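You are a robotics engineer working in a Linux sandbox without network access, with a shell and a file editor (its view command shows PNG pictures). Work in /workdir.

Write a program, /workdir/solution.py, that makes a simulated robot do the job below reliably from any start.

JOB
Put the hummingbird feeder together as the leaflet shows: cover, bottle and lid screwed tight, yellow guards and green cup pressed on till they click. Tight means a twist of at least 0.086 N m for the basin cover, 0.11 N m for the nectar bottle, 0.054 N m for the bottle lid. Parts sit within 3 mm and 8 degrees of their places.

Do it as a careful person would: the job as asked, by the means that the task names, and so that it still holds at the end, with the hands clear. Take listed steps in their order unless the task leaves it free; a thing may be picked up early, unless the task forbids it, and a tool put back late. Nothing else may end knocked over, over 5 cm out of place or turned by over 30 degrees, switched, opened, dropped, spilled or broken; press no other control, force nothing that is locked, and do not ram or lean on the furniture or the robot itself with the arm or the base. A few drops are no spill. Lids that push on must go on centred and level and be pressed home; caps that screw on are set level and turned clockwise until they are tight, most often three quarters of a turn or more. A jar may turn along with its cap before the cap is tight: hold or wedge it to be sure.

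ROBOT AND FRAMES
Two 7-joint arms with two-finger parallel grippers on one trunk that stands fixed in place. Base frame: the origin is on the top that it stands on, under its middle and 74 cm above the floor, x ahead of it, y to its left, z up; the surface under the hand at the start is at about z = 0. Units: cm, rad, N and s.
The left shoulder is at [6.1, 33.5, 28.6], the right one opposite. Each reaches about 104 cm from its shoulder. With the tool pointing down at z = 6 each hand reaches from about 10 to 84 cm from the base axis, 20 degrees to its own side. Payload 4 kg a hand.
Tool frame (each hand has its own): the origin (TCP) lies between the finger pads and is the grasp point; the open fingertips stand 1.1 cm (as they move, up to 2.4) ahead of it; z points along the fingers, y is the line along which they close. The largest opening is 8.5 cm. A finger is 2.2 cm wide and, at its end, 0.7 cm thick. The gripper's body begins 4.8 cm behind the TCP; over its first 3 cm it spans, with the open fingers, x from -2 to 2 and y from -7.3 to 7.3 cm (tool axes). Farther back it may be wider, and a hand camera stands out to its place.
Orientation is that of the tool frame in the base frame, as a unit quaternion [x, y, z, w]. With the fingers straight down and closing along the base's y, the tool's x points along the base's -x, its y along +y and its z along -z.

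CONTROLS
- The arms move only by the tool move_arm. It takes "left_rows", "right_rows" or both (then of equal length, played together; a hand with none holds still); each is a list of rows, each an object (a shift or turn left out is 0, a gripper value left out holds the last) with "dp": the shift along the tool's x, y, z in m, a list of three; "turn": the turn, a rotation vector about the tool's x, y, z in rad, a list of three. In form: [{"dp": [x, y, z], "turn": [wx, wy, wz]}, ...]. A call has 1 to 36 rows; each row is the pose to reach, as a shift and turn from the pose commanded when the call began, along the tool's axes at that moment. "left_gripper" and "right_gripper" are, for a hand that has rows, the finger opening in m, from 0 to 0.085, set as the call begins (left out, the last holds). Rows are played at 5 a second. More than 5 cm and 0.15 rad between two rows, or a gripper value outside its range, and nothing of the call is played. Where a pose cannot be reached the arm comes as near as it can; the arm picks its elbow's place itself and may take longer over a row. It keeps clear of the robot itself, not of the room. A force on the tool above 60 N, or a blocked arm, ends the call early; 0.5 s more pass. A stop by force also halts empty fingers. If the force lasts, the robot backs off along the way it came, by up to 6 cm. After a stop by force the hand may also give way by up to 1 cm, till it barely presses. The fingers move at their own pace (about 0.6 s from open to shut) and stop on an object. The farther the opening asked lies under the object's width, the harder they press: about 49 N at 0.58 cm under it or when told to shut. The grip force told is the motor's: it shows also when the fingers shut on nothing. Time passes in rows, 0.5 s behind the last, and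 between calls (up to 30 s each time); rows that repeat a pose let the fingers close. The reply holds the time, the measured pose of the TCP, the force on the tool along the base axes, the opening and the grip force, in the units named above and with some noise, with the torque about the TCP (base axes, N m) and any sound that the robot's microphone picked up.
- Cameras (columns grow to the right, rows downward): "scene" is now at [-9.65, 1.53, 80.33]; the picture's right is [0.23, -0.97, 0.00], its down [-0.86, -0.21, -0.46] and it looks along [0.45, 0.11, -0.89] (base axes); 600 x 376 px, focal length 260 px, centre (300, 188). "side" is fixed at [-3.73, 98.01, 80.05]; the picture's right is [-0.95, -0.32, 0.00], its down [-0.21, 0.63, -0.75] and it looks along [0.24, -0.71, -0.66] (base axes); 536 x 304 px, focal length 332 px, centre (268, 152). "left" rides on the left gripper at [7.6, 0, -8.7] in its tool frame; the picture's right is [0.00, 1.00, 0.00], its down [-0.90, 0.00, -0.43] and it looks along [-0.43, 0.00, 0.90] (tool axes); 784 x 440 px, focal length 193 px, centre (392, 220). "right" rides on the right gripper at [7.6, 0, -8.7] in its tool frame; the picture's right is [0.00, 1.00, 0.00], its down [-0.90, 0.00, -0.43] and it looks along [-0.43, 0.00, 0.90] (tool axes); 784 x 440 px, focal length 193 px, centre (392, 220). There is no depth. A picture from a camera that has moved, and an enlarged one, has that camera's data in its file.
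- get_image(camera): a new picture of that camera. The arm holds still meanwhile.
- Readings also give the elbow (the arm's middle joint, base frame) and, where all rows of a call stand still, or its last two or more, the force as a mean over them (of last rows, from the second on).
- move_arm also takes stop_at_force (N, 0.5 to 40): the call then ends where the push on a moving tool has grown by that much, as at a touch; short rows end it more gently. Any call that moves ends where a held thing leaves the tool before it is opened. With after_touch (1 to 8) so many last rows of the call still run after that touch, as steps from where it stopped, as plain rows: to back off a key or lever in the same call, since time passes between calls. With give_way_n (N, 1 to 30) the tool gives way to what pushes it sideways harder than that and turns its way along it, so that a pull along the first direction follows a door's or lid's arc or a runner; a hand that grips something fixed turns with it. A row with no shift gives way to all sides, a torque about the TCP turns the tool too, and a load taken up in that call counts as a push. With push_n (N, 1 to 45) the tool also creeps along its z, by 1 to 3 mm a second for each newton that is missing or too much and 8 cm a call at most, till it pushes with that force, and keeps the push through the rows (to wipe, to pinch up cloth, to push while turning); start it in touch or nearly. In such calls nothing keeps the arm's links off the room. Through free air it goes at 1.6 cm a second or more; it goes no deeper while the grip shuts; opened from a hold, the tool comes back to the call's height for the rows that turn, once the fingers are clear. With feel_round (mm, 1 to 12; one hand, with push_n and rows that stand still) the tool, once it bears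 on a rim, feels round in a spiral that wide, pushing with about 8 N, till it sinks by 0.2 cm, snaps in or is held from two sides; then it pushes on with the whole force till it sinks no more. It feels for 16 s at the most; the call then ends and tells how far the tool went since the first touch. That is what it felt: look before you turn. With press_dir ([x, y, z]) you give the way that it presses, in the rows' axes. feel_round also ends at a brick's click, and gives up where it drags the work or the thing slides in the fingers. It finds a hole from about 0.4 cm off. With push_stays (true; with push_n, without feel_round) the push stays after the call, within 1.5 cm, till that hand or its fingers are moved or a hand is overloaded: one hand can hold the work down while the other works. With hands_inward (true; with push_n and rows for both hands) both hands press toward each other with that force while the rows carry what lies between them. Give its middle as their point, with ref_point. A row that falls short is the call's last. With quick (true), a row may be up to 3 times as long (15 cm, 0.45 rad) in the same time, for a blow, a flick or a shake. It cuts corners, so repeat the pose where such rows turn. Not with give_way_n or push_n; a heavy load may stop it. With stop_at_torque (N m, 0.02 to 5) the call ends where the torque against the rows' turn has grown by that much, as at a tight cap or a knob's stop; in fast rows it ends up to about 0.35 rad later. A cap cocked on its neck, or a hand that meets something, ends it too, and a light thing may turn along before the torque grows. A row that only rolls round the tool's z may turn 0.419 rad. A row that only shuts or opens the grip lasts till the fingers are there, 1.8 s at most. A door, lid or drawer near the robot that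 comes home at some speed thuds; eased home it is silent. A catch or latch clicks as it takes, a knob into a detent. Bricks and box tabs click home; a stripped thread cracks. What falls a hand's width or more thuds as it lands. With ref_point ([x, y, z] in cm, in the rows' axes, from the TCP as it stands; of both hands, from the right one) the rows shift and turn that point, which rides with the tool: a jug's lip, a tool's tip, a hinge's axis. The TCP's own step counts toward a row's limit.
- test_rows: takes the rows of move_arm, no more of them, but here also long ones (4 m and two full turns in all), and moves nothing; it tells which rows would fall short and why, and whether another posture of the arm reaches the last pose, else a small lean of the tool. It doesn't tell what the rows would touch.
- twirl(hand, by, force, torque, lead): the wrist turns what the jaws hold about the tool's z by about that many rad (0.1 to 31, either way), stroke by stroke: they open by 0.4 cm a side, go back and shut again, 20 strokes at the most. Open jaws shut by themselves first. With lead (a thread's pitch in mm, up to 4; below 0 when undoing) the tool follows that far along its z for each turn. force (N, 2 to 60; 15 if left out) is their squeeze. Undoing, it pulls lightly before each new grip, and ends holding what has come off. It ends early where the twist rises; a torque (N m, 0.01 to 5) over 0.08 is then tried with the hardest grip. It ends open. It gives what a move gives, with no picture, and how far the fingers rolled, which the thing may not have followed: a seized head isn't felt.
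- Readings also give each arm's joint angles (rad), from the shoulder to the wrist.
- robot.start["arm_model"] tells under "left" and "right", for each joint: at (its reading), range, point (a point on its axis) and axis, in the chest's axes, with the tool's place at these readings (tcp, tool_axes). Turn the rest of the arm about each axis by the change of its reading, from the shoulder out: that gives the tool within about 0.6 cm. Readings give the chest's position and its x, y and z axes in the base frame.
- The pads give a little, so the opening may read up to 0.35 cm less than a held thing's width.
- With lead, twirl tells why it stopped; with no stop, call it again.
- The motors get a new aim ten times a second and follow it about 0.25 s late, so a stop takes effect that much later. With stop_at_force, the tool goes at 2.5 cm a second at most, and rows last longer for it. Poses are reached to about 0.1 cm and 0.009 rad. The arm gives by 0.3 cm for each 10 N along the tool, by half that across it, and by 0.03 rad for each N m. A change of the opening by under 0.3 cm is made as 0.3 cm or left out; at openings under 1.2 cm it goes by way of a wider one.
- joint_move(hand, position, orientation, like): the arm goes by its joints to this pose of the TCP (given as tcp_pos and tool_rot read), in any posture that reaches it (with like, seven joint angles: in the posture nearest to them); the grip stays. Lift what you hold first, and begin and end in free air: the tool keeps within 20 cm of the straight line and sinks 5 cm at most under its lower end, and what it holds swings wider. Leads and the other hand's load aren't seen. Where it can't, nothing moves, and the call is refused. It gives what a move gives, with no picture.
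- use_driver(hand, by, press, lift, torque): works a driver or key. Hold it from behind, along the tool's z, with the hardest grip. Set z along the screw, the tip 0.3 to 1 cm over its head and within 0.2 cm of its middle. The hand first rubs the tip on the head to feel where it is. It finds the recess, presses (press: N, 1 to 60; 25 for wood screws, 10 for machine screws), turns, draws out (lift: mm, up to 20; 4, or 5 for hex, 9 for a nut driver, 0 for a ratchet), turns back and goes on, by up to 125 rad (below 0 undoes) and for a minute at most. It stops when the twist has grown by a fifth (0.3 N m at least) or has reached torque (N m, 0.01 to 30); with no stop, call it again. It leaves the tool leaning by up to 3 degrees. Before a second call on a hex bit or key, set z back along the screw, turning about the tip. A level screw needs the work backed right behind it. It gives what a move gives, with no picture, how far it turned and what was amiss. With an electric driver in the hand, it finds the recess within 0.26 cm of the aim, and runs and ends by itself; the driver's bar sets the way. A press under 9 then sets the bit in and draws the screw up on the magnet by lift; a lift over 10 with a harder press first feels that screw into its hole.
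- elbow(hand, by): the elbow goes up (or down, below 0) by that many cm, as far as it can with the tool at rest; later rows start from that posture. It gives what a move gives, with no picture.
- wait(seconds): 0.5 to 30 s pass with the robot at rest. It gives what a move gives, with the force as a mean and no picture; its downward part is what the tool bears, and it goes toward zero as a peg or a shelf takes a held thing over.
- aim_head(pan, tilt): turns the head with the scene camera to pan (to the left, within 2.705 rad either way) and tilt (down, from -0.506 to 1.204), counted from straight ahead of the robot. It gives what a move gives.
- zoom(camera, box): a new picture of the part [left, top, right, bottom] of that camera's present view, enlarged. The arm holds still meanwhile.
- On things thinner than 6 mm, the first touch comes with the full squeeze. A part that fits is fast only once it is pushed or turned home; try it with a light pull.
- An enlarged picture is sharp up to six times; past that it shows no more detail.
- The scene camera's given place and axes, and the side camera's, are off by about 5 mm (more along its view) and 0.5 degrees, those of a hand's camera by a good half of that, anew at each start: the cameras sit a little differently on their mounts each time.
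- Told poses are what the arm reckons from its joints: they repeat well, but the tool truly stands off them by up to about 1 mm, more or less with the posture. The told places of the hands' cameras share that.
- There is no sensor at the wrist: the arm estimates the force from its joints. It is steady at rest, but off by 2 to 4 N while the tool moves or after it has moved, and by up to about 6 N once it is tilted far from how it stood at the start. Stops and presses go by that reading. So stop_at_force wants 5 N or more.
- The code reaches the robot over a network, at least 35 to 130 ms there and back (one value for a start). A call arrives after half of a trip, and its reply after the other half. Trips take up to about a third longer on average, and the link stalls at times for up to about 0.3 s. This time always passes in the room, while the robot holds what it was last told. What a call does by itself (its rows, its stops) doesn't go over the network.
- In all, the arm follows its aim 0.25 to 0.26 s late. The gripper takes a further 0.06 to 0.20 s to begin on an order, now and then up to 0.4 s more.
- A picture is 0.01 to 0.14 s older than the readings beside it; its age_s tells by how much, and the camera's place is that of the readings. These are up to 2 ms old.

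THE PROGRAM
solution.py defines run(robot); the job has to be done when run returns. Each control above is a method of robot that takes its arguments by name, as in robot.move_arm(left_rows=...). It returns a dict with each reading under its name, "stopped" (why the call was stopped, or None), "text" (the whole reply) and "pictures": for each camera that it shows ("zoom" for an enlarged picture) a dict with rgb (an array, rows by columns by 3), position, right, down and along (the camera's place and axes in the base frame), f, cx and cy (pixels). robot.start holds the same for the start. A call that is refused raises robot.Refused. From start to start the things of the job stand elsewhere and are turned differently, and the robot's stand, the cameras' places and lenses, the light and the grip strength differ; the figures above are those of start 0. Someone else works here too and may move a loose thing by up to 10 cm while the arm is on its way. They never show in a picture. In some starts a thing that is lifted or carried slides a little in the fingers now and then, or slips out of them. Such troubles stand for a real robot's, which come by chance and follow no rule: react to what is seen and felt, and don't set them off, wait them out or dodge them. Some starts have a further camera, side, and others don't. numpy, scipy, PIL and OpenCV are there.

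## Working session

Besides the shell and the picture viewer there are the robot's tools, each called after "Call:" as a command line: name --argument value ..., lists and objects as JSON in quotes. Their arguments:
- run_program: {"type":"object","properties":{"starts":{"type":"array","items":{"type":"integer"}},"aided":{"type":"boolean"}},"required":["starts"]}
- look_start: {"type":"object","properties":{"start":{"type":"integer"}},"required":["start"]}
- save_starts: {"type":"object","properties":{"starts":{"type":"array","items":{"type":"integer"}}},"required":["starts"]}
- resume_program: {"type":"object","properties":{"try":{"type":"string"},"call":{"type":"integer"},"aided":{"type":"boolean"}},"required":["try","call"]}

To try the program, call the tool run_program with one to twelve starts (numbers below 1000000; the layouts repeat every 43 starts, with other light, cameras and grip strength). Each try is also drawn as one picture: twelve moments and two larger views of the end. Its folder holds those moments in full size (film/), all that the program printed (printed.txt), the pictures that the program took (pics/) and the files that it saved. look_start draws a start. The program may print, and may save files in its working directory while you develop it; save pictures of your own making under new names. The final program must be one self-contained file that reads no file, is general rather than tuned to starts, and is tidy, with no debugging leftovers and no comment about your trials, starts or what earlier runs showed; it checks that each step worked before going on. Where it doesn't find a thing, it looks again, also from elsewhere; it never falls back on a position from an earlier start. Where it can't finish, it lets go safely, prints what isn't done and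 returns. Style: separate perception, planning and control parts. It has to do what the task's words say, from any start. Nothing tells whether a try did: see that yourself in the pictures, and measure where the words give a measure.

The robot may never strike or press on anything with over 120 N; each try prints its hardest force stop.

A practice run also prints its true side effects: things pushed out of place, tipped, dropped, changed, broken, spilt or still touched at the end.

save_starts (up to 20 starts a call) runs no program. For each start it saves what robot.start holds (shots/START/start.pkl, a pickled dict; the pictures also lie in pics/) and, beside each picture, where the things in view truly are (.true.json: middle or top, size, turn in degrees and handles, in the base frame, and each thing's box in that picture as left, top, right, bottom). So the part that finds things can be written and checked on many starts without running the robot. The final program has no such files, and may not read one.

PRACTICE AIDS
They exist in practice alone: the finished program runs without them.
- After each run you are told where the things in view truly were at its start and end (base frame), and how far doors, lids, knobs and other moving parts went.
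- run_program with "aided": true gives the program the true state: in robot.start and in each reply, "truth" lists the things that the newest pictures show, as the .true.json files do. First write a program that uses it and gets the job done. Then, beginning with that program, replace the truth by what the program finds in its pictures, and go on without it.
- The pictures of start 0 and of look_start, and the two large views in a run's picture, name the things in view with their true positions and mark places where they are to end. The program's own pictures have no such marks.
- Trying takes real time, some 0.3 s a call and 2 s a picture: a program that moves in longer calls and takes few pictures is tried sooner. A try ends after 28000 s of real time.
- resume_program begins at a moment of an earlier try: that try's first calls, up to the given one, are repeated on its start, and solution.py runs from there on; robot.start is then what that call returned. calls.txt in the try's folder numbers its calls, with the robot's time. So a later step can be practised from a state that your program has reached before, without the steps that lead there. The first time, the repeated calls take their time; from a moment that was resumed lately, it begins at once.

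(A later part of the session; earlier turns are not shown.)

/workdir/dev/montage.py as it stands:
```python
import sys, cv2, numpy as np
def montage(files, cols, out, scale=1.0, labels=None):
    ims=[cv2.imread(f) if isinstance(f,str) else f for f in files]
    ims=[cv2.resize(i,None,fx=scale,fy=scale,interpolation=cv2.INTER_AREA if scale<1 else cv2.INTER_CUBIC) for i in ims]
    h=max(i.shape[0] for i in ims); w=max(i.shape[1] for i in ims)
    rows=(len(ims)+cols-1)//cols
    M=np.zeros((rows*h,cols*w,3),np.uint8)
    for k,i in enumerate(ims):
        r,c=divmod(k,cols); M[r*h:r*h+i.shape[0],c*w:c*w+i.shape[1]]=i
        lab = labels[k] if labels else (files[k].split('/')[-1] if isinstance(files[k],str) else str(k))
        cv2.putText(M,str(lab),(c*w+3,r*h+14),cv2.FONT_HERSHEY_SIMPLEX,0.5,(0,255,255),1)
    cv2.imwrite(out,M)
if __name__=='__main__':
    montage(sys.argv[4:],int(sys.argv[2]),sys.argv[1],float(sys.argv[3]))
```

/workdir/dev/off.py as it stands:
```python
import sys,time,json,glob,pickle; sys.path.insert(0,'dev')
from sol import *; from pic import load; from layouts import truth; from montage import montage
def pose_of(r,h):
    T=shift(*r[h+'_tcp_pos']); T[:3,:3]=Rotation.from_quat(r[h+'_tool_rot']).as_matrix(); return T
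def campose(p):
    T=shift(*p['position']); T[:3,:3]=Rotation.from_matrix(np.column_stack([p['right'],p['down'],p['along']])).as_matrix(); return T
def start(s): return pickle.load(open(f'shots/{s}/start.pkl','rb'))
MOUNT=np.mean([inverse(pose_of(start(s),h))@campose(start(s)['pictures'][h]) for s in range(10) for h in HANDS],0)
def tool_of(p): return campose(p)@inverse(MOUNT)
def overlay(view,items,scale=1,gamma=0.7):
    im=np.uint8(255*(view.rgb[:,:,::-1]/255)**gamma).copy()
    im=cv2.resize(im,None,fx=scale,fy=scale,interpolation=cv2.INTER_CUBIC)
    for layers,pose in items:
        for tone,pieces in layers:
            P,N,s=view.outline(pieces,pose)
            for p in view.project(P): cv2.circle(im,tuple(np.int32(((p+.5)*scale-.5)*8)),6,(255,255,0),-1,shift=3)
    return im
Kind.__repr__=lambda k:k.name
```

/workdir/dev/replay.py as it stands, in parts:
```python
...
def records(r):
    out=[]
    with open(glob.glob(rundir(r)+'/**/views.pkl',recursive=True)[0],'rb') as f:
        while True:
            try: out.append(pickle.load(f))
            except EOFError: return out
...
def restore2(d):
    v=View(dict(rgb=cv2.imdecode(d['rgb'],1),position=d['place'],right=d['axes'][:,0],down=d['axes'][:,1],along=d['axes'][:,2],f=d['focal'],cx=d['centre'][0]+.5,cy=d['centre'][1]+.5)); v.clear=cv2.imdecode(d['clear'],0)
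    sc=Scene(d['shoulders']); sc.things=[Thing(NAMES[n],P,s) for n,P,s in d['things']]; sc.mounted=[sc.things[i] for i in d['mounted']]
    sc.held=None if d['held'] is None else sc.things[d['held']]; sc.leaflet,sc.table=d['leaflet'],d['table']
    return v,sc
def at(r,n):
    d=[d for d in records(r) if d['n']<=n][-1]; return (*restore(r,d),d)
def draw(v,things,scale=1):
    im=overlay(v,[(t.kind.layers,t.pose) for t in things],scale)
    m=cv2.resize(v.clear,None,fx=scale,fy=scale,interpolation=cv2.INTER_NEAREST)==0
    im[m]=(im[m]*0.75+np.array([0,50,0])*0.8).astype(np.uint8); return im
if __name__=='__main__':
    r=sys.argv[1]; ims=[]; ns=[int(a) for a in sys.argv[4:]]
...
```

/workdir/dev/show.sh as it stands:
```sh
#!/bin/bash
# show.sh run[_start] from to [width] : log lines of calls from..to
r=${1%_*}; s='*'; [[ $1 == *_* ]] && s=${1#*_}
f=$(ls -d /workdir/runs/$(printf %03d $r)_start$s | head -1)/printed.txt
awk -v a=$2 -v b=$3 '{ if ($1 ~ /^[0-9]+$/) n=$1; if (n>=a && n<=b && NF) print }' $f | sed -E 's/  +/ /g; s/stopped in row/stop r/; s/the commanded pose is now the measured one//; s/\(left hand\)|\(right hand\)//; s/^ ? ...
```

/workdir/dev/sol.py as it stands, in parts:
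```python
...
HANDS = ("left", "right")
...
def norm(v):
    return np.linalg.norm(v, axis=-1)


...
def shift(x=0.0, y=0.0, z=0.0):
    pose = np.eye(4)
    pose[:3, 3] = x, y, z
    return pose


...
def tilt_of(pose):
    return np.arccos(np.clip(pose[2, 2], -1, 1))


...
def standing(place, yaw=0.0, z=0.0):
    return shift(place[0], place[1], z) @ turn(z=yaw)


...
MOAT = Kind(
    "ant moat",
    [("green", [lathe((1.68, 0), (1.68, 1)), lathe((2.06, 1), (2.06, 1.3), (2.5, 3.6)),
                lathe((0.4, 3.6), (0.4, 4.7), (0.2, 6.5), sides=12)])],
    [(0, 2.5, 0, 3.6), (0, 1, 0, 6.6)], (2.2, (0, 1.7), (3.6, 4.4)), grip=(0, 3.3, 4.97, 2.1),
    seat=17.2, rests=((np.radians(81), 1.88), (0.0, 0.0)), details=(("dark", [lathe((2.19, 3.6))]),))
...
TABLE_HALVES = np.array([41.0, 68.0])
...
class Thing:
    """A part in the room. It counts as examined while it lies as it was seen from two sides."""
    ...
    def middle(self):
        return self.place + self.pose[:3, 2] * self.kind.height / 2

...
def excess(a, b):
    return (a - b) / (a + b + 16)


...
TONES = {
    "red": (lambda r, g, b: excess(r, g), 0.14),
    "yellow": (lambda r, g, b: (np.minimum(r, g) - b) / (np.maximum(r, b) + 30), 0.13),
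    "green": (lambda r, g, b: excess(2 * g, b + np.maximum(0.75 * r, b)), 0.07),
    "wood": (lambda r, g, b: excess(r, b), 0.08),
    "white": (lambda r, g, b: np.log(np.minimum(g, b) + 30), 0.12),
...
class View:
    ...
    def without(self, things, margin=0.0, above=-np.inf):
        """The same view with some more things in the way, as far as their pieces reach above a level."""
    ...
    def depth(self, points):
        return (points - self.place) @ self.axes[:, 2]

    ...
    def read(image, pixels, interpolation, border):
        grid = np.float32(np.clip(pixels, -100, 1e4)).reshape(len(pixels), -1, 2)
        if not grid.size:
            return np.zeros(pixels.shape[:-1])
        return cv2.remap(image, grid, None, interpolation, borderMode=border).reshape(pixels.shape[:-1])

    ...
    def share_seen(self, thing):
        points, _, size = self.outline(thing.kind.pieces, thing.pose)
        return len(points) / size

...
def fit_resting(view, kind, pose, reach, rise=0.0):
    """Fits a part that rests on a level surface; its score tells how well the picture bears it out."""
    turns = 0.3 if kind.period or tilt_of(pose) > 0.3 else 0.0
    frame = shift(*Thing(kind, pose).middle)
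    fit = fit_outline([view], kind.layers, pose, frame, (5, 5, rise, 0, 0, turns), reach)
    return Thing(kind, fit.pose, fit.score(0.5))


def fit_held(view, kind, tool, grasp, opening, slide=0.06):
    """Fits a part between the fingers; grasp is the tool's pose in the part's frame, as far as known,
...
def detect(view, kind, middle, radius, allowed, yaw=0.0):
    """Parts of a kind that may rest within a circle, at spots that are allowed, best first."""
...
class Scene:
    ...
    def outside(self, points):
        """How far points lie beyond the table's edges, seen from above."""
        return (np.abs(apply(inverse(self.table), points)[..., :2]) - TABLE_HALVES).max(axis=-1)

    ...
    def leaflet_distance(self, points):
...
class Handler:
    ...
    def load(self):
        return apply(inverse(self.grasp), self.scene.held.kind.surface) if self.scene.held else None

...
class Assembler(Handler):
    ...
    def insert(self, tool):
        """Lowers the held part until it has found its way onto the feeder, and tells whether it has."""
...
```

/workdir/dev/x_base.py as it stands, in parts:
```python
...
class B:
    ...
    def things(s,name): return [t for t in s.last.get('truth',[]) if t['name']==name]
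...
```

View /workdir/view/m.png

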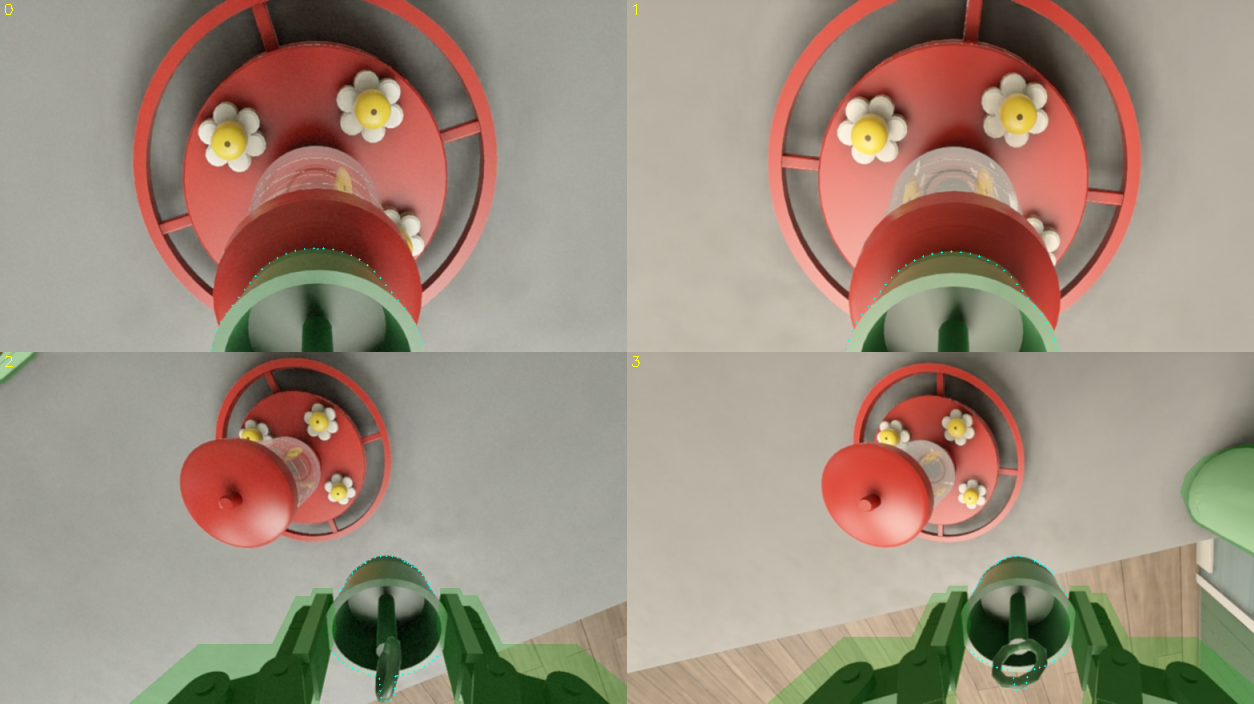

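```bash
cd /workdir && cat > /tmp/a.py <<'EOF'
import sys; sys.path.insert(0,'/workdir/dev')
from replay import *
ims=[]
for r,n in (('61_4',464),('61_4',467),('61_4',474),('61_4',476)):
    v,sc,d=at(r,n); t=Thing(MOAT,standing((40.03,24.02))); f=fit_resting(v,MOAT,t.pose,0.6); print(n,d['n'],f.score,f.place)
    im=draw(v,[f]); ims.append(cv2.resize(im,(784,int(784*im.shape[0]/im.shape[1]))))
montage(ims,2,'view/m.png',0.8)
EOF
python3 /tmp/a.py; grep -h "moat" runs/05[2-6]*/printed.txt runs/061*/printed.txt | grep -v TROUBLE | grep "fit_held\|fit_seated" | awk '{print $3,$4,$5,$8,$9,$10,$11,$12}' | head -50
```

```text
464 464 1.0 [40.04713495 24.02115359  0.        ]
467 467 0.37681159420289856 [39.67802324 24.05718143  0.        ]
474 474 0.352112676056338 [40.28907801 23.78206246  0.        ]
476 476 1.0 [39.97315259 24.03939756  0.        ]
< fit_held moat z4.99 y-60 t0.4 s0.75 TRUE
< fit_held moat z5.00 y-60 t0.2 s0.76 TRUE
< fit_held moat ] z19.76 y-60 t0.1 s0.84
< fit_held moat z19.79 y-60 t0.2 s0.84 TRUE
< fit_held moat -25.93] z4.89 y-120 t0.5 s0.79
< fit_held moat -25.93] z4.88 y-120 t0.4 s0.79
< fit_held moat z19.66 y-0 t0.6 s0.55 TRUE
< fit_held moat z19.65 y-0 t0.5 s0.55 TRUE
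< fit_seated moat z17.20 y-0 t0.0 s0.57 TRUE
< fit_held moat -10.05] z4.97 y180 t0.1 s0.89
< fit_held moat -10.05] z4.98 y180 t0.1 s0.89
< fit_held moat z19.61 y-135 t0.3 s0.60 TRUE
< fit_held moat z19.60 y-135 t0.3 s0.60 TRUE
< fit_seated moat z17.20 y-135 t0.0 s0.59 TRUE
< fit_held moat z4.90 y30 t0.4 s0.89 TRUE
< fit_held moat z4.94 y30 t0.1 s0.89 TRUE
< fit_held moat z5.07 y-120 t0.3 s0.94 TRUE
< fit_held moat z5.12 y-120 t0.0 s0.94 TRUE
< fit_held moat z19.67 y-75 t0.3 s0.79 TRUE
< fit_held moat z19.68 y-75 t0.3 s0.79 TRUE
< fit_seated moat z17.20 y-75 t0.0 s0.73 TRUE
```

View /workdir/view/m.png

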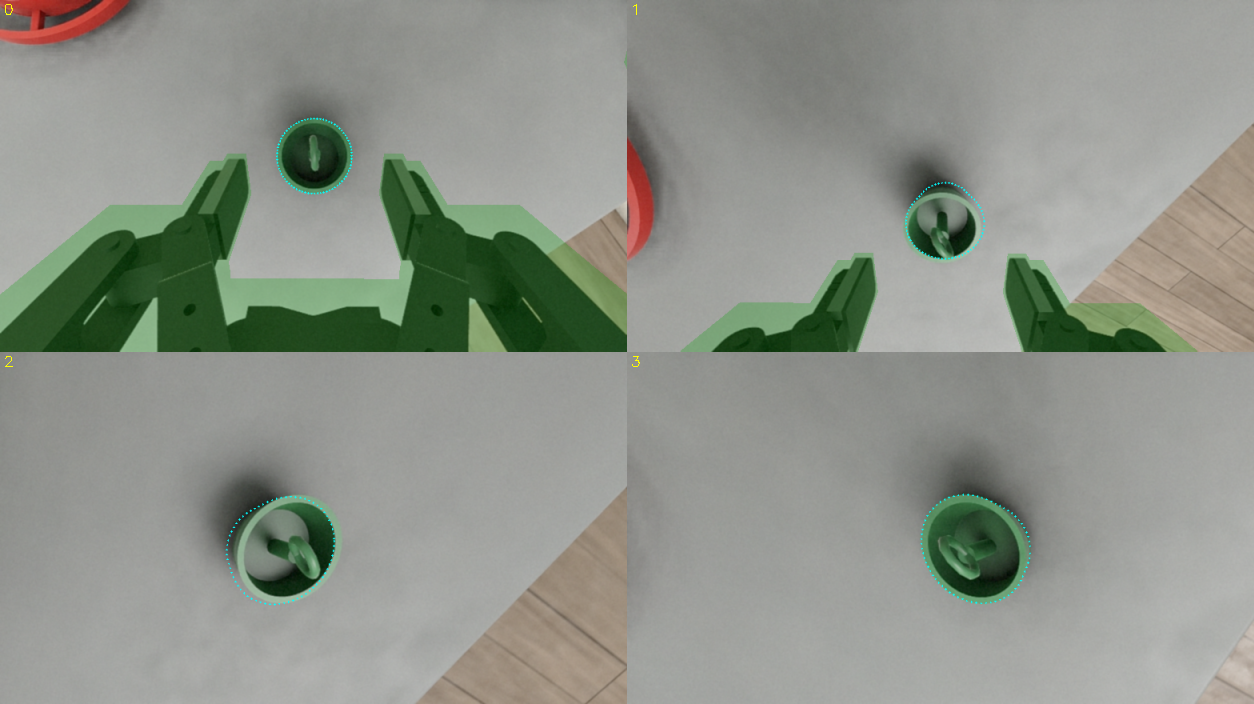

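```bash
cd /workdir && cat dev/off.py; ls dev; ls runs | tr '\n' ' '; du -sh runs; find runs -name views.pkl | wc -l; python3 - <<'EOF'
import sys; sys.path.insert(0,'dev')
from replay import *
d=records('61_4')[-1]; print([t for t in d['truth'] if t['name']=='ant moat'])
EOF
```

```text
import sys,time,json,glob,pickle; sys.path.insert(0,'dev')
from sol import *; from pic import load; from layouts import truth; from montage import montage
def pose_of(r,h):
    T=shift(*r[h+'_tcp_pos']); T[:3,:3]=Rotation.from_quat(r[h+'_tool_rot']).as_matrix(); return T
def campose(p):
    T=shift(*p['position']); T[:3,:3]=Rotation.from_matrix(np.column_stack([p['right'],p['down'],p['along']])).as_matrix(); return T
def start(s): return pickle.load(open(f'shots/{s}/start.pkl','rb'))
MOUNT=np.mean([inverse(pose_of(start(s),h))@campose(start(s)['pictures'][h]) for s in range(10) for h in HANDS],0)
def tool_of(p): return campose(p)@inverse(MOUNT)
def overlay(view,items,scale=1,gamma=0.7):
    im=np.uint8(255*(view.rgb[:,:,::-1]/255)**gamma).copy()
    im=cv2.resize(im,None,fx=scale,fy=scale,interpolation=cv2.INTER_CUBIC)
    for layers,pose in items:
        for tone,pieces in layers:
            P,N,s=view.outline(pieces,pose)
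            for p in view.project(P): cv2.circle(im,tuple(np.int32(((p+.5)*scale-.5)*8)),6,(255,255,0),-1,shift=3)
    return im
Kind.__repr__=lambda k:k.name
_resume.py
bak
build.sh
bundle.py
e_body.py
e_kin.py
e_pos.py
e_seal.py
e_slip.py
e_survey.py
e_top.py
e_top2.py
ed.py
last.sh
layouts.py
log.py
mkresume.py
montage.py
off.py
per.py
pic.py
replay.py
show.sh
sol.py
t_bottle.py
t_detect.py
t_guard.py
t_held.py
t_heldg.py
t_leaf.py
t_pan.py
t_plan.py
t_stray.py
t_table.py
x_base.py
004_start0 005_start0 006_start0 007_start0 008_start0 009_start0 010_start0 011_start0 012_start0 013_start0 014_start0 015_start0 016_start0 017_start24 018_start0 019_start0 020_start0 021_start0 022_start0 023_start0 024_start0 025_start0 026_start0 027_start0 028_start0 029_start0 030_start0 031_start0 032_start0 033_start0 034_start0 035_start0 036_start0 037_start0 038_start0 039_start0 040_start0 041_start0 042_start0 043_start0 044_start0 045_start0 046_start0 047_start0 048_start0 049_start0 050_start1 050_start22 050_start3 050_start34 050_start5 050_start8 051_start44 051_start48 052_start1 052_start22 052_start3 052_start34 052_start5 052_start8 053_start34 054_start1 054_start3 054_start34 054_start5 055_start1 055_start34 056_start1 056_start22 056_start34 056_start5 057_start5 058_start5 059_start5 060_start5 061_start10 061_start12 061_start14 061_start17 061_start2 061_start4 6.3G	runs
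41
[{'name': 'ant moat', 'centre': [50.9, -2.5, 20.5], 'size': [5.0, 5.0, 6.6], 'yaw': -11.0, 'tilt': 0, 'foot_top_z': [17.2, 23.7]}]
```

```bash
cd /workdir && df -h . | tail -1; cat > dev/t_moat.py <<'EOF'
import sys,os; sys.path.insert(0,'dev')
from replay import *
import sol
if not os.path.exists('/tmp/moat.pkl'):
    out=[]
    for rd in sorted(glob.glob('runs/0[56]*')):
        r=rd[5:].replace('start','')
        try: R=records.__wrapped__(r)
        except Exception: continue
        seen=0
        for d in R:
            if 'rgb' not in d or not d['truth']: continue
            T=[t for t in d['truth'] if t['name']=='ant moat']; M=[i for i,t in enumerate(d['things']) if t[0]=='ant moat']
            if not T or not M: continue
            th=Thing(MOAT,d['things'][M[0]][1]); T=T[0]
            if norm(th.middle[:2]-T['centre'][:2])>0.8 or abs(np.degrees(tilt_of(th.pose))-T['tilt'])>5: continue
            v,sc=restore2(d)
            if v.depth(th.middle)<3 or v.share_seen(th)<0.3: continue
            if not th.upright and d['held']!=M[0]:
                seen+=1
                if seen>12: continue
            out.append((r,d,M[0],T))
    pickle.dump(out,open('/tmp/moat.pkl','wb'))
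D=pickle.load(open('/tmp/moat.pkl','rb')); print(len(D))
def soft(x,hi,lo): return np.where(x>0,hi*np.tanh(x/hi),lo*np.tanh(x/lo))
cands={'old':sol.TONES['green'],
 'max.15':(lambda r,g,b: soft(excess(g,np.maximum(r,b)),.15,.15),0.035),
 'max.1':(lambda r,g,b: soft(excess(g,np.maximum(r,b)),.1,.1),0.03),
 'mix.15':(lambda r,g,b: soft(excess(2*g,np.maximum(r,b)+(r+b)/2),.15,.15),0.035),
 'max.2':(lambda r,g,b: soft(excess(g,np.maximum(r,b)),.2,.2),0.04),
}
if __name__=='__main__':
  rows=[]
  for r,d,i,T in D:
    res=[]
    for name,tone in cands.items():
        sol.TONES['green']=tone; v,sc=restore2(d); th=sc.things[i]
        v=v.without([t for t in sc.mounted if t is not th and th not in sc.mounted and th is not sc.held],0.015)
        if th is sc.held: f=fit_held(v,MOAT,d['arms'][d['hand']][0],d['grasp'],d['arms'][d['hand']][2])
        else: f=fit_resting(v,MOAT,shift(0.2,-0.15)@th.pose,0.6)
        res.append((f.score,norm(f.middle[:2]-T['centre'][:2])))
    grp=('held' if th is sc.held else 'up' if th.upright else 'lying')+('_h' if d['camera'] in HANDS else '_far')
    rows.append((grp,r,d['n'],np.array(res),v.share_seen(th)))
  print(list(cands))
  for g in sorted({x[0] for x in rows}):
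    A=np.array([x[3] for x in rows if x[0]==g and (x[4]>0.55 or g[0]=='h')]); print(g,len(A),'mean',A[:,:,0].mean(0).round(2),'p10',np.percentile(A[:,:,0],10,axis=0).round(2),'min',A[:,:,0].min(0).round(2),'err',A[:,:,1].mean(0).round(2),A[:,:,1].max(0).round(2))
  for x in rows:
    if x[3][:,0].min()<0.6 and x[4]>0.55: print(x[0],x[1],x[2],x[3][:,0].round(2),'%.2f'%x[4])
EOF
python3 dev/t_moat.py 2>&1 | tail -50
```

```text
/dev/vda        252G  8.0G   74G  10% /
181
['old', 'max.15', 'max.1', 'mix.15', 'max.2']
held_h 9 mean [0.78 0.79 0.8  0.8  0.79] p10 [0.59 0.65 0.66 0.66 0.64] min [0.55 0.64 0.64 0.64 0.62] err [0.05 0.05 0.05 0.05 0.05] [0.07 0.08 0.08 0.08 0.08]
lying_far 45 mean [0.9  0.96 0.9  0.95 0.96] p10 [0.82 0.91 0.77 0.89 0.91] min [0.28 0.84 0.69 0.82 0.82] err [0.65 0.61 0.6  0.6  0.62] [1.32 1.15 1.21 1.15 1.12]
lying_h 83 mean [0.86 0.87 0.81 0.86 0.89] p10 [0.72 0.77 0.68 0.75 0.78] min [0.53 0.6  0.57 0.62 0.63] err [0.24 0.22 0.23 0.22 0.22] [0.69 0.6  0.52 0.59 0.63]
up_h 12 mean [0.87 0.94 0.76 0.87 0.99] p10 [0.51 0.89 0.62 0.81 0.95] min [0.39 0.85 0.51 0.68 0.92] err [0.11 0.07 0.08 0.07 0.06] [0.38 0.12 0.14 0.13 0.11]
lying_far 053_34 424 [0.28 0.97 0.97 0.97 0.97] 1.00
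lying_h 054_3 129 [0.77 0.78 0.57 0.78 0.79] 0.84
up_h 054_3 464 [0.94 0.93 0.51 0.68 1.  ] 1.00
lying_h 055_1 349 [0.53 0.67 0.68 0.68 0.67] 0.58
lying_h 055_1 354 [0.63 0.6  0.61 0.62 0.66] 0.60
held_h 061_10 466 [0.55 0.64 0.64 0.64 0.64] 0.74
held_h 061_17 467 [0.6  0.65 0.67 0.66 0.62] 0.73
up_h 061_4 467 [0.39 0.99 0.93 0.97 0.99] 1.00
up_h 061_4 468 [0.47 1.   0.93 1.   1.  ] 1.00
```

```bash
cd /workdir && cat dev/t_detect.py; python3 - <<'EOF'
import re
s=open('dev/t_moat.py').read()
a=s.index(" 'max.15'"); b=s.index("}\nif __name__")
s=s[:a]+""" 'max.2':(lambda r,g,b: 0.2*np.tanh(5*excess(g,np.maximum(r,b))),0.04),
 'max.2lo':(lambda r,g,b: soft(excess(g,np.maximum(r,b)),.2,.1),0.04),
 'clip':(lambda r,g,b: np.clip(excess(g,np.maximum(r,b)),-.15,.18),0.04),
 'max.25':(lambda r,g,b: 0.25*np.tanh(4*excess(g,np.maximum(r,b))),0.04),
 'max.2s':(lambda r,g,b: 0.2*np.tanh(5*excess(g,np.maximum(r,b))),0.03),
"""+s[b:]
open('dev/t_moat.py','w').write(s)
EOF
python3 dev/t_moat.py 2>&1 | tail -50
```

```text
import sys,time,json,glob,pickle; sys.path.insert(0,'dev')
from sol import *; from pic import load; from layouts import truth
def draw(view,things,scale=1):
    im=np.uint8(view.rgb[:,:,::-1]).copy(); im[view.clear==0]//=2
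    im=cv2.resize(im,None,fx=scale,fy=scale,interpolation=cv2.INTER_CUBIC)
    for t in things:
        for tone,pieces in t.kind.layers:
            P,N,s=view.outline(pieces,t.pose)
            for p in view.project(P): cv2.circle(im,tuple(np.int32(((p+.5)*scale-.5)*8)),6,(255,255,0),-1,shift=3)
        cv2.putText(im,'%s %.2f'%(t.kind.name.split()[-1],t.score),tuple(np.int32(view.project(t.middle)*scale)+[8,-8]),0,0.45,(255,0,255),1)
    return im
if __name__=='__main__':
    from montage import montage
    ims=[]
    for f in sys.argv[1:]:
        v=View(load(f)); out=[]; t0=time.time()
        for k in KINDS:
            out+=[t for t in detect(v,k,np.array([40,10,0]),75,lambda p:np.ones(len(p),bool)) if t.score>0.45]
        print(f,time.time()-t0); ims.append(draw(v,out,1.2))
    montage(ims,2,'view/m.png')
181
['old', 'max.2', 'max.2lo', 'clip', 'max.25', 'max.2s']
held_h 9 mean [0.78 0.79 0.79 0.79 0.79 0.8 ] p10 [0.59 0.64 0.64 0.64 0.64 0.68] min [0.55 0.62 0.61 0.64 0.63 0.64] err [0.05 0.05 0.05 0.05 0.05 0.05] [0.07 0.08 0.08 0.08 0.08 0.08]
lying_far 45 mean [0.9  0.96 0.96 0.96 0.95 0.95] p10 [0.82 0.91 0.91 0.92 0.9  0.92] min [0.28 0.82 0.82 0.83 0.16 0.2 ] err [0.65 0.62 0.62 0.6  0.61 0.61] [1.32 1.12 1.12 1.08 1.11 1.12]
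lying_h 83 mean [0.86 0.89 0.89 0.88 0.9  0.89] p10 [0.72 0.78 0.78 0.75 0.78 0.78] min [0.53 0.63 0.63 0.64 0.65 0.63] err [0.24 0.22 0.22 0.22 0.22 0.22] [0.69 0.63 0.63 0.62 0.65 0.63]
up_h 12 mean [0.87 0.99 0.99 0.97 0.99 0.99] p10 [0.51 0.95 0.95 0.9  0.96 0.95] min [0.39 0.92 0.92 0.88 0.92 0.91] err [0.11 0.06 0.06 0.07 0.06 0.07] [0.38 0.11 0.11 0.12 0.11 0.11]
lying_far 053_34 424 [0.28 0.97 0.97 0.95 0.16 0.2 ] 1.00
lying_h 055_1 349 [0.53 0.67 0.67 0.65 0.67 0.69] 0.58
held_h 061_10 466 [0.55 0.64 0.64 0.64 0.64 0.64] 0.74
held_h 061_17 467 [0.6  0.62 0.61 0.64 0.63 0.69] 0.73
up_h 061_4 467 [0.39 0.99 0.99 1.   1.   1.  ] 1.00
up_h 061_4 468 [0.47 1.   1.   1.   1.   1.  ] 1.00
```

```bash
cd /workdir && cat > /tmp/b.py <<'EOF'
import sys,os; sys.path.insert(0,'/workdir/dev')
from replay import *
import sol
from layouts import truth
cands={'old':sol.TONES['green'],'new':(lambda r,g,b: 0.2*np.tanh(5*excess(g,np.maximum(r,b))),0.04)}
res={k:[] for k in cands}
# panoramas of the recorded runs
for rd in sorted(glob.glob('runs/0[56]*')):
    r=rd[5:].replace('start','')
    try: R=records.__wrapped__(r)
    except Exception: continue
    for d in R[:40]:
        if 'rgb' not in d or not d['truth'] or d['table'] is None or d['camera'] in HANDS or d['shape'][1]<700: continue
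        T=[t for t in d['truth'] if t['name']=='ant moat']
        if not T: continue
        for k,tone in cands.items():
            sol.TONES['green']=tone; v,sc=restore2(d)
            F=detect(v,MOAT,sc.table[:3,3],norm(TABLE_HALVES),lambda s:(sc.outside(s)<0)&(sc.leaflet_distance(s)>0))
            good=[f.score for f in F if norm(f.middle[:2]-T[0]['centre'][:2])<2.5 and not f.upright]; bad=[f.score for f in F if norm(f.middle[:2]-T[0]['centre'][:2])>=4]
            res[k].append((max(good+[0]),max(bad+[0])))
for k in res:
    A=np.array(res[k]); print(k,len(A),'found',(A[:,0]>0.62).mean().round(2),'mean',A[:,0].mean().round(2),'false>0.62',(A[:,1]>0.62).sum(),'maxfalse',np.sort(A[:,1])[-5:].round(2))
EOF
python3 /tmp/b.py
```

```text
old 134 found 0.82 mean 0.82 false>0.62 9 maxfalse [1. 1. 1. 1. 1.]
new 134 found 0.96 mean 0.91 false>0.62 9 maxfalse [0.77 0.77 0.79 0.79 0.82]
```

```bash
cd /workdir && dev/show.sh 61_2 440 470 190 | awk '!s[$0]++' | head -60; echo -----; dev/show.sh 61_14 312 335 190 | awk '!s[$0]++' | head -60
```

```text
440 . l 7r [45.97,-5.21,10.43] F [-0.3,-0.2,-3.1] Tz -0.35 w 6.35 g 0.1 
440 > confirm moat [48. -4.] z0.00 y30 t0.0 s0.89 TRUE [48.1,-4.0] y-133.0 t0 z[0.0,6.6]
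441 < update 
 moat [48.03 -4.08] z0.00 y30 t0.0 s0.89 TRUE [48.1,-4.0] y-133.0 t0 z[0.0,6.6] missing [] 
441 < next_move Move(left c0.3 lean0 goal None) 
442 . l J [45.99,-5.14,13.38] F [0.0,-0.3,-2.6] Tz -0.54 w 6.35 g 0.1 
443 . l J [48.09,-4.08,13.21] F [-1.1,0.1,-1.6] Tz -0.15 w 6.35 g 0.1 
444 . l J [48.01,-4.05,10.2] F [-0.9,-0.4,0.4] Tz -0.05 w 6.35 g 0.0 
444 > confirm moat [48.03 -4.08] z0.00 y30 t0.0 s0.89 TRUE [48.1,-4.0] y-133.0 t0 z[0.0,6.6]
445 < update 
445 < next_move Move(left c0.0 lean0 goal None) 
445 > close_on moat [48.03 -4.08] z0.00 y30 t0.0 s0.89 TRUE [48.1,-4.0] y-133.0 t0 z[0.0,6.6] P([0. 0. 4.2] y15)
446 . l 1r [48.02,-4.06,10.24] F [-1.1,-0.4,0.1] Tz -0.06 w 6.35 g 0.1 
447 . l 9r {saf: 12} [48.09,-4.14,5.75] F [0.3,-0.5,0.3] Tz -0.14 w 6.35 g 0.0 
448 . l 4r {saf: 10} [48.03,-4.07,4.18] F [-0.2,0.3,1.0] Tz -0.21 w 6.35 g 0.0 
449 . l 6r {gripper: 0.0407} [48.05,-4.09,4.19] F [-0.2,0.7,0.3] Tz -0.16 w 4.97 g 50.6 
450 . l 6r [47.99,-4.09,10.26] F [0.5,0.4,-1.5] Tz -0.15 w 3.89 g 1.7 
450 !! TROUBLE close_on the ant moat slipped out of the fingers
450 > empty_hand
451 . l 3r {gripper: 0.0637} [48.0,-4.1,10.27] F [0.5,0.4,-1.2] Tz -0.14 w 6.41 g 0.0 
452 . l 3r [48.04,-4.17,13.35] F [-0.4,-0.1,-1.7] Tz -0.23 w 6.41 g 0.0 
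452 > track_down moat [47.98 -4.1 ] z6.07 y30 t0.5 s0.89 TRUE [48.8,-0.5] y-61.0 t0 z[0.0,6.6]
453 . l J [37.45,4.17,22.08] F [-0.8,-1.6,-2.1] Tz -0.22 w 6.41 g 0.0 
455 . l J [49.81,-17.34,22.0] F [-0.6,0.9,0.3] Tz -0.14 w 6.41 g 0.1 
456 < likely_spots [[36.0,-17.5,3.9],[34.5,-21.5,7.1],[39.6,-22.9,3.9],[48.9,-0.6,4.7]] 
457 . l J [35.9,-7.66,16.25] F [0.1,1.0,-0.4] Tz -0.14 w 6.41 g 0.1 
459 . l J [35.86,-7.69,23.37] F [0.1,0.8,-1.4] Tz -0.11 w 6.41 g 0.0 
460 . l J [27.33,-22.45,23.22] F [1.1,0.9,0.2] Tz -0.23 w 6.41 g 0.1 
461 . l J [27.36,-22.4,16.3] F [0.9,-0.3,0.2] Tz -0.23 w 6.41 g 0.0 
462 < examine moat [ 35.66 -16.74] z4.20 y-102 t93.7 s0.15 TRUE [48.8,-0.5] y-61.0 t0 z[0.0,6.6] 
463 . l J [27.32,-22.38,19.33] F [0.6,0.4,-2.3] Tz -0.22 w 6.41 g 0.1 
464 . l J [34.5,-11.49,22.53] F [0.2,-0.7,0.4] Tz -0.18 w 6.41 g 0.1 
465 . l J [34.54,-11.62,19.51] F [0.7,-0.6,0.5] Tz -0.26 w 6.41 g 0.1 
467 . l J [34.62,-11.53,22.52] F [-0.3,0.6,-0.8] Tz -0.25 w 6.41 g 0.1 
468 . l J [25.87,-26.42,22.48] F [1.2,1.5,-1.2] Tz -0.04 w 6.41 g 0.1 
469 . l J [25.89,-26.38,19.49] F [-0.5,0.7,1.2] Tz -0.13 w 6.41 g 0.2 
470 < examine moat [ 33.5 -22.09] z5.50 y-170 t54.2 s0.17 TRUE [48.8,-0.5] y-61.0 t0 z[0.0,6.6] 
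470 !! TROUBLE track_down the left arm has no clear way
470 > empty_hand
470 > mount ant moat
470 > search ant moat
470 !! TROUBLE search the left arm has no clear way
Not done: ant moat; the left arm has no clear way.
The hands are not clear: the left arm has no clear way.
TROUBLES [51 what the right hand held slipped out of it,450 the ant moat slipped out of the fingers,470 the left arm has no clear way,470 the left arm has no clear way,470 the left arm has n
END calls 470 t 840.6 mounted 14
-----
312 . r 2r [46.37,-8.42,7.76] F [-0.9,0.5,-2.5] Tz 0.08 w 3.13 g 1.1 
313 . r 5r [46.44,-8.44,7.83] F [-1.9,-0.9,-2.2] Tz 0.07 w 3.13 g 1.2 
314 . r 3r [46.48,-8.4,7.37] F [-1.1,0.0,0.9] Tz 0.14 w 3.13 g 1.4 
315 . r 4r {gripper: 0.0345} [46.43,-8.44,7.0] F [-0.1,-0.7,0.4] Tz 0.08 w 4.0 g 27.4 
316 . r 4r {saf: 5} [46.44,-8.45,6.2] F [-0.4,0.3,-0.3] Tz 0.0 w 4.0 g 28.7 
317 . r 2r {gripper: 0.045} [46.44,-8.45,6.19] F [-0.4,0.1,-0.3] Tz 0.0 w 4.49 g 0.0 
318 . r 4r [46.43,-8.44,10.75] F [0.6,-2.0,-1.8] Tz -0.13 w 4.49 g 0.0 
318 > inspect ring [46.43 -8.49] z3.80 y-15 t0.0 s1.20 TRUE [46.4,-8.4] y178.0 t0 z[3.8,4.2]
319 < track_feeder True cover [46.38 -8.38] z2.58 y-47 t0.0 s1.80 TRUE [46.4,-8.4] y134.0 t0 z[2.6,5.5] best 0.91 
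319 < fit_seated ring [46.39 -8.45] z3.80 y-15 t0.0 s0.75 TRUE [46.4,-8.4] y178.0 t0 z[3.8,4.2] 
319 < inspect None ring [46.38 -8.38] z3.80 y-15 t0.0 s1.20 TRUE [46.4,-8.4] y178.0 t0 z[3.8,4.2] 
319 > empty_hand
319 > mount nectar bottle
319 > fetch bottle [ 4.16 -18.03] z2.60 y-101 t90.0 s0.63 TRUE [4.4,-18.3] y-94.0 t90 z[0.0,5.2]
319 < next_move Move(left c2.5 lean90 goal [ 7.75 -16. 2.6 ]) (1.9s cpu)
320 . r J [32.71,-7.91,76.12] F [-2.0,-0.7,-1.9] Tz -0.05 w 4.49 g 0.0 
321 . l 4r {gripper: 0.0652} [42.69,32.93,76.06] F [0.6,-0.8,2.4] Tz -0.02 w 6.55 g 0.1 
321 !! TROUBLE fetch the left arm has no clear way
321 > empty_hand
321 > mount nectar bottle
321 > fetch bottle [ 4.16 -18.03] z2.60 y-101 t90.0 s0.63 TRUE [4.4,-18.3] y-94.0 t90 z[0.0,5.2]
321 < next_move Move(left c3.9 lean90 goal [ 17.75 -14. 2.6 ]) (2.0s cpu)
321 < next_move Move(left c4.0 lean105 goal [ 24.25 -18. 2.6 ]) (1.7s cpu)
322 . l J [4.67,-7.12,24.74] F [1.2,-1.0,1.0] Tz -0.11 w 6.55 g 0.1 
323 . l J [4.38,-17.18,9.7] F [1.2,-0.9,1.8] Tz 0.0 w 6.55 g 0.0 
323 > confirm bottle [ 4.16 -18.03] z2.60 y-101 t90.0 s0.63 TRUE [4.4,-18.3] y-94.0 t90 z[0.0,5.2]
324 < update 
 bottle [ 4.42 -18.35] z2.60 y-102 t90.0 s0.63 TRUE [4.4,-18.3] y-94.0 t90 z[0.0,5.2] missing [] 
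324 < next_move Move(left c3.2 lean120 goal [ 20.25 -16. 2.6 ]) (2.0s cpu)
324 > close_on bottle [ 4.42 -18.35] z2.60 y-102 t90.0 s0.63 TRUE [4.4,-18.3] y-94.0 t90 z[0.0,5.2] P([-0.15 0. 6.21] y-180)
325 . l 3r [4.78,-16.46,9.78] F [1.2,0.6,1.1] Tz -0.1 w 6.55 g 0.0 
326 . l 12r {saf: 12} [4.45,-17.88,4.39] F [-0.1,-1.3,2.3] Tz 0.1 w 6.55 g 0.0 
327 . l 5r {saf: 10} [4.47,-18.32,2.74] F [-0.8,-0.2,0.9] Tz 0.16 w 6.55 g 0.1 
328 . l 6r {gripper: 0.0422} [4.48,-18.31,2.76] F [0.5,1.2,2.6] Tz 0.0 w 5.15 g 39.3 
329 . l 7r [4.74,-16.42,9.72] F [1.1,1.1,0.4] Tz -0.03 w 5.15 g 40.0 
329 > set_down P([ 20.25 -16. 2.6 ] y-134)
330 . l J [4.83,-16.43,12.78] F [-0.2,-1.2,-0.1] Tz 0.06 w 5.15 g 39.6 
331 . l J [9.76,-16.64,8.78] F [2.3,1.2,1.1] Tz 0.01 w 4.21 g 0.1 stopped : the held thing left the tool; 
331 !! TROUBLE set_down what the left hand held slipped out of it
331 > empty_hand
332 . l 3r {gripper: 0.0652} [9.75,-16.64,8.78] F [2.1,1.2,1.1] Tz -0.01 w 6.49 g 0.1 
333 . l 3r [10.28,-16.06,11.82] F [0.2,0.4,0.8] Tz 0.06 w 6.49 g 0.1 
333 > track_down bottle [ 9.7 -16.66] z8.64 y0 t90.2 s0.63 TRUE [8.0,-20.3] y-30.0 t90 z[-0.6,5.9]
334 . l J [10.37,-16.02,18.9] F [0.2,-0.2,0.5] Tz -0.06 w 6.49 g 0.1 
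335 . l J [20.23,-24.95,21.98] F [-1.1,-0.3,0.3] Tz 0.03 w 6.49 g 0.1 
```

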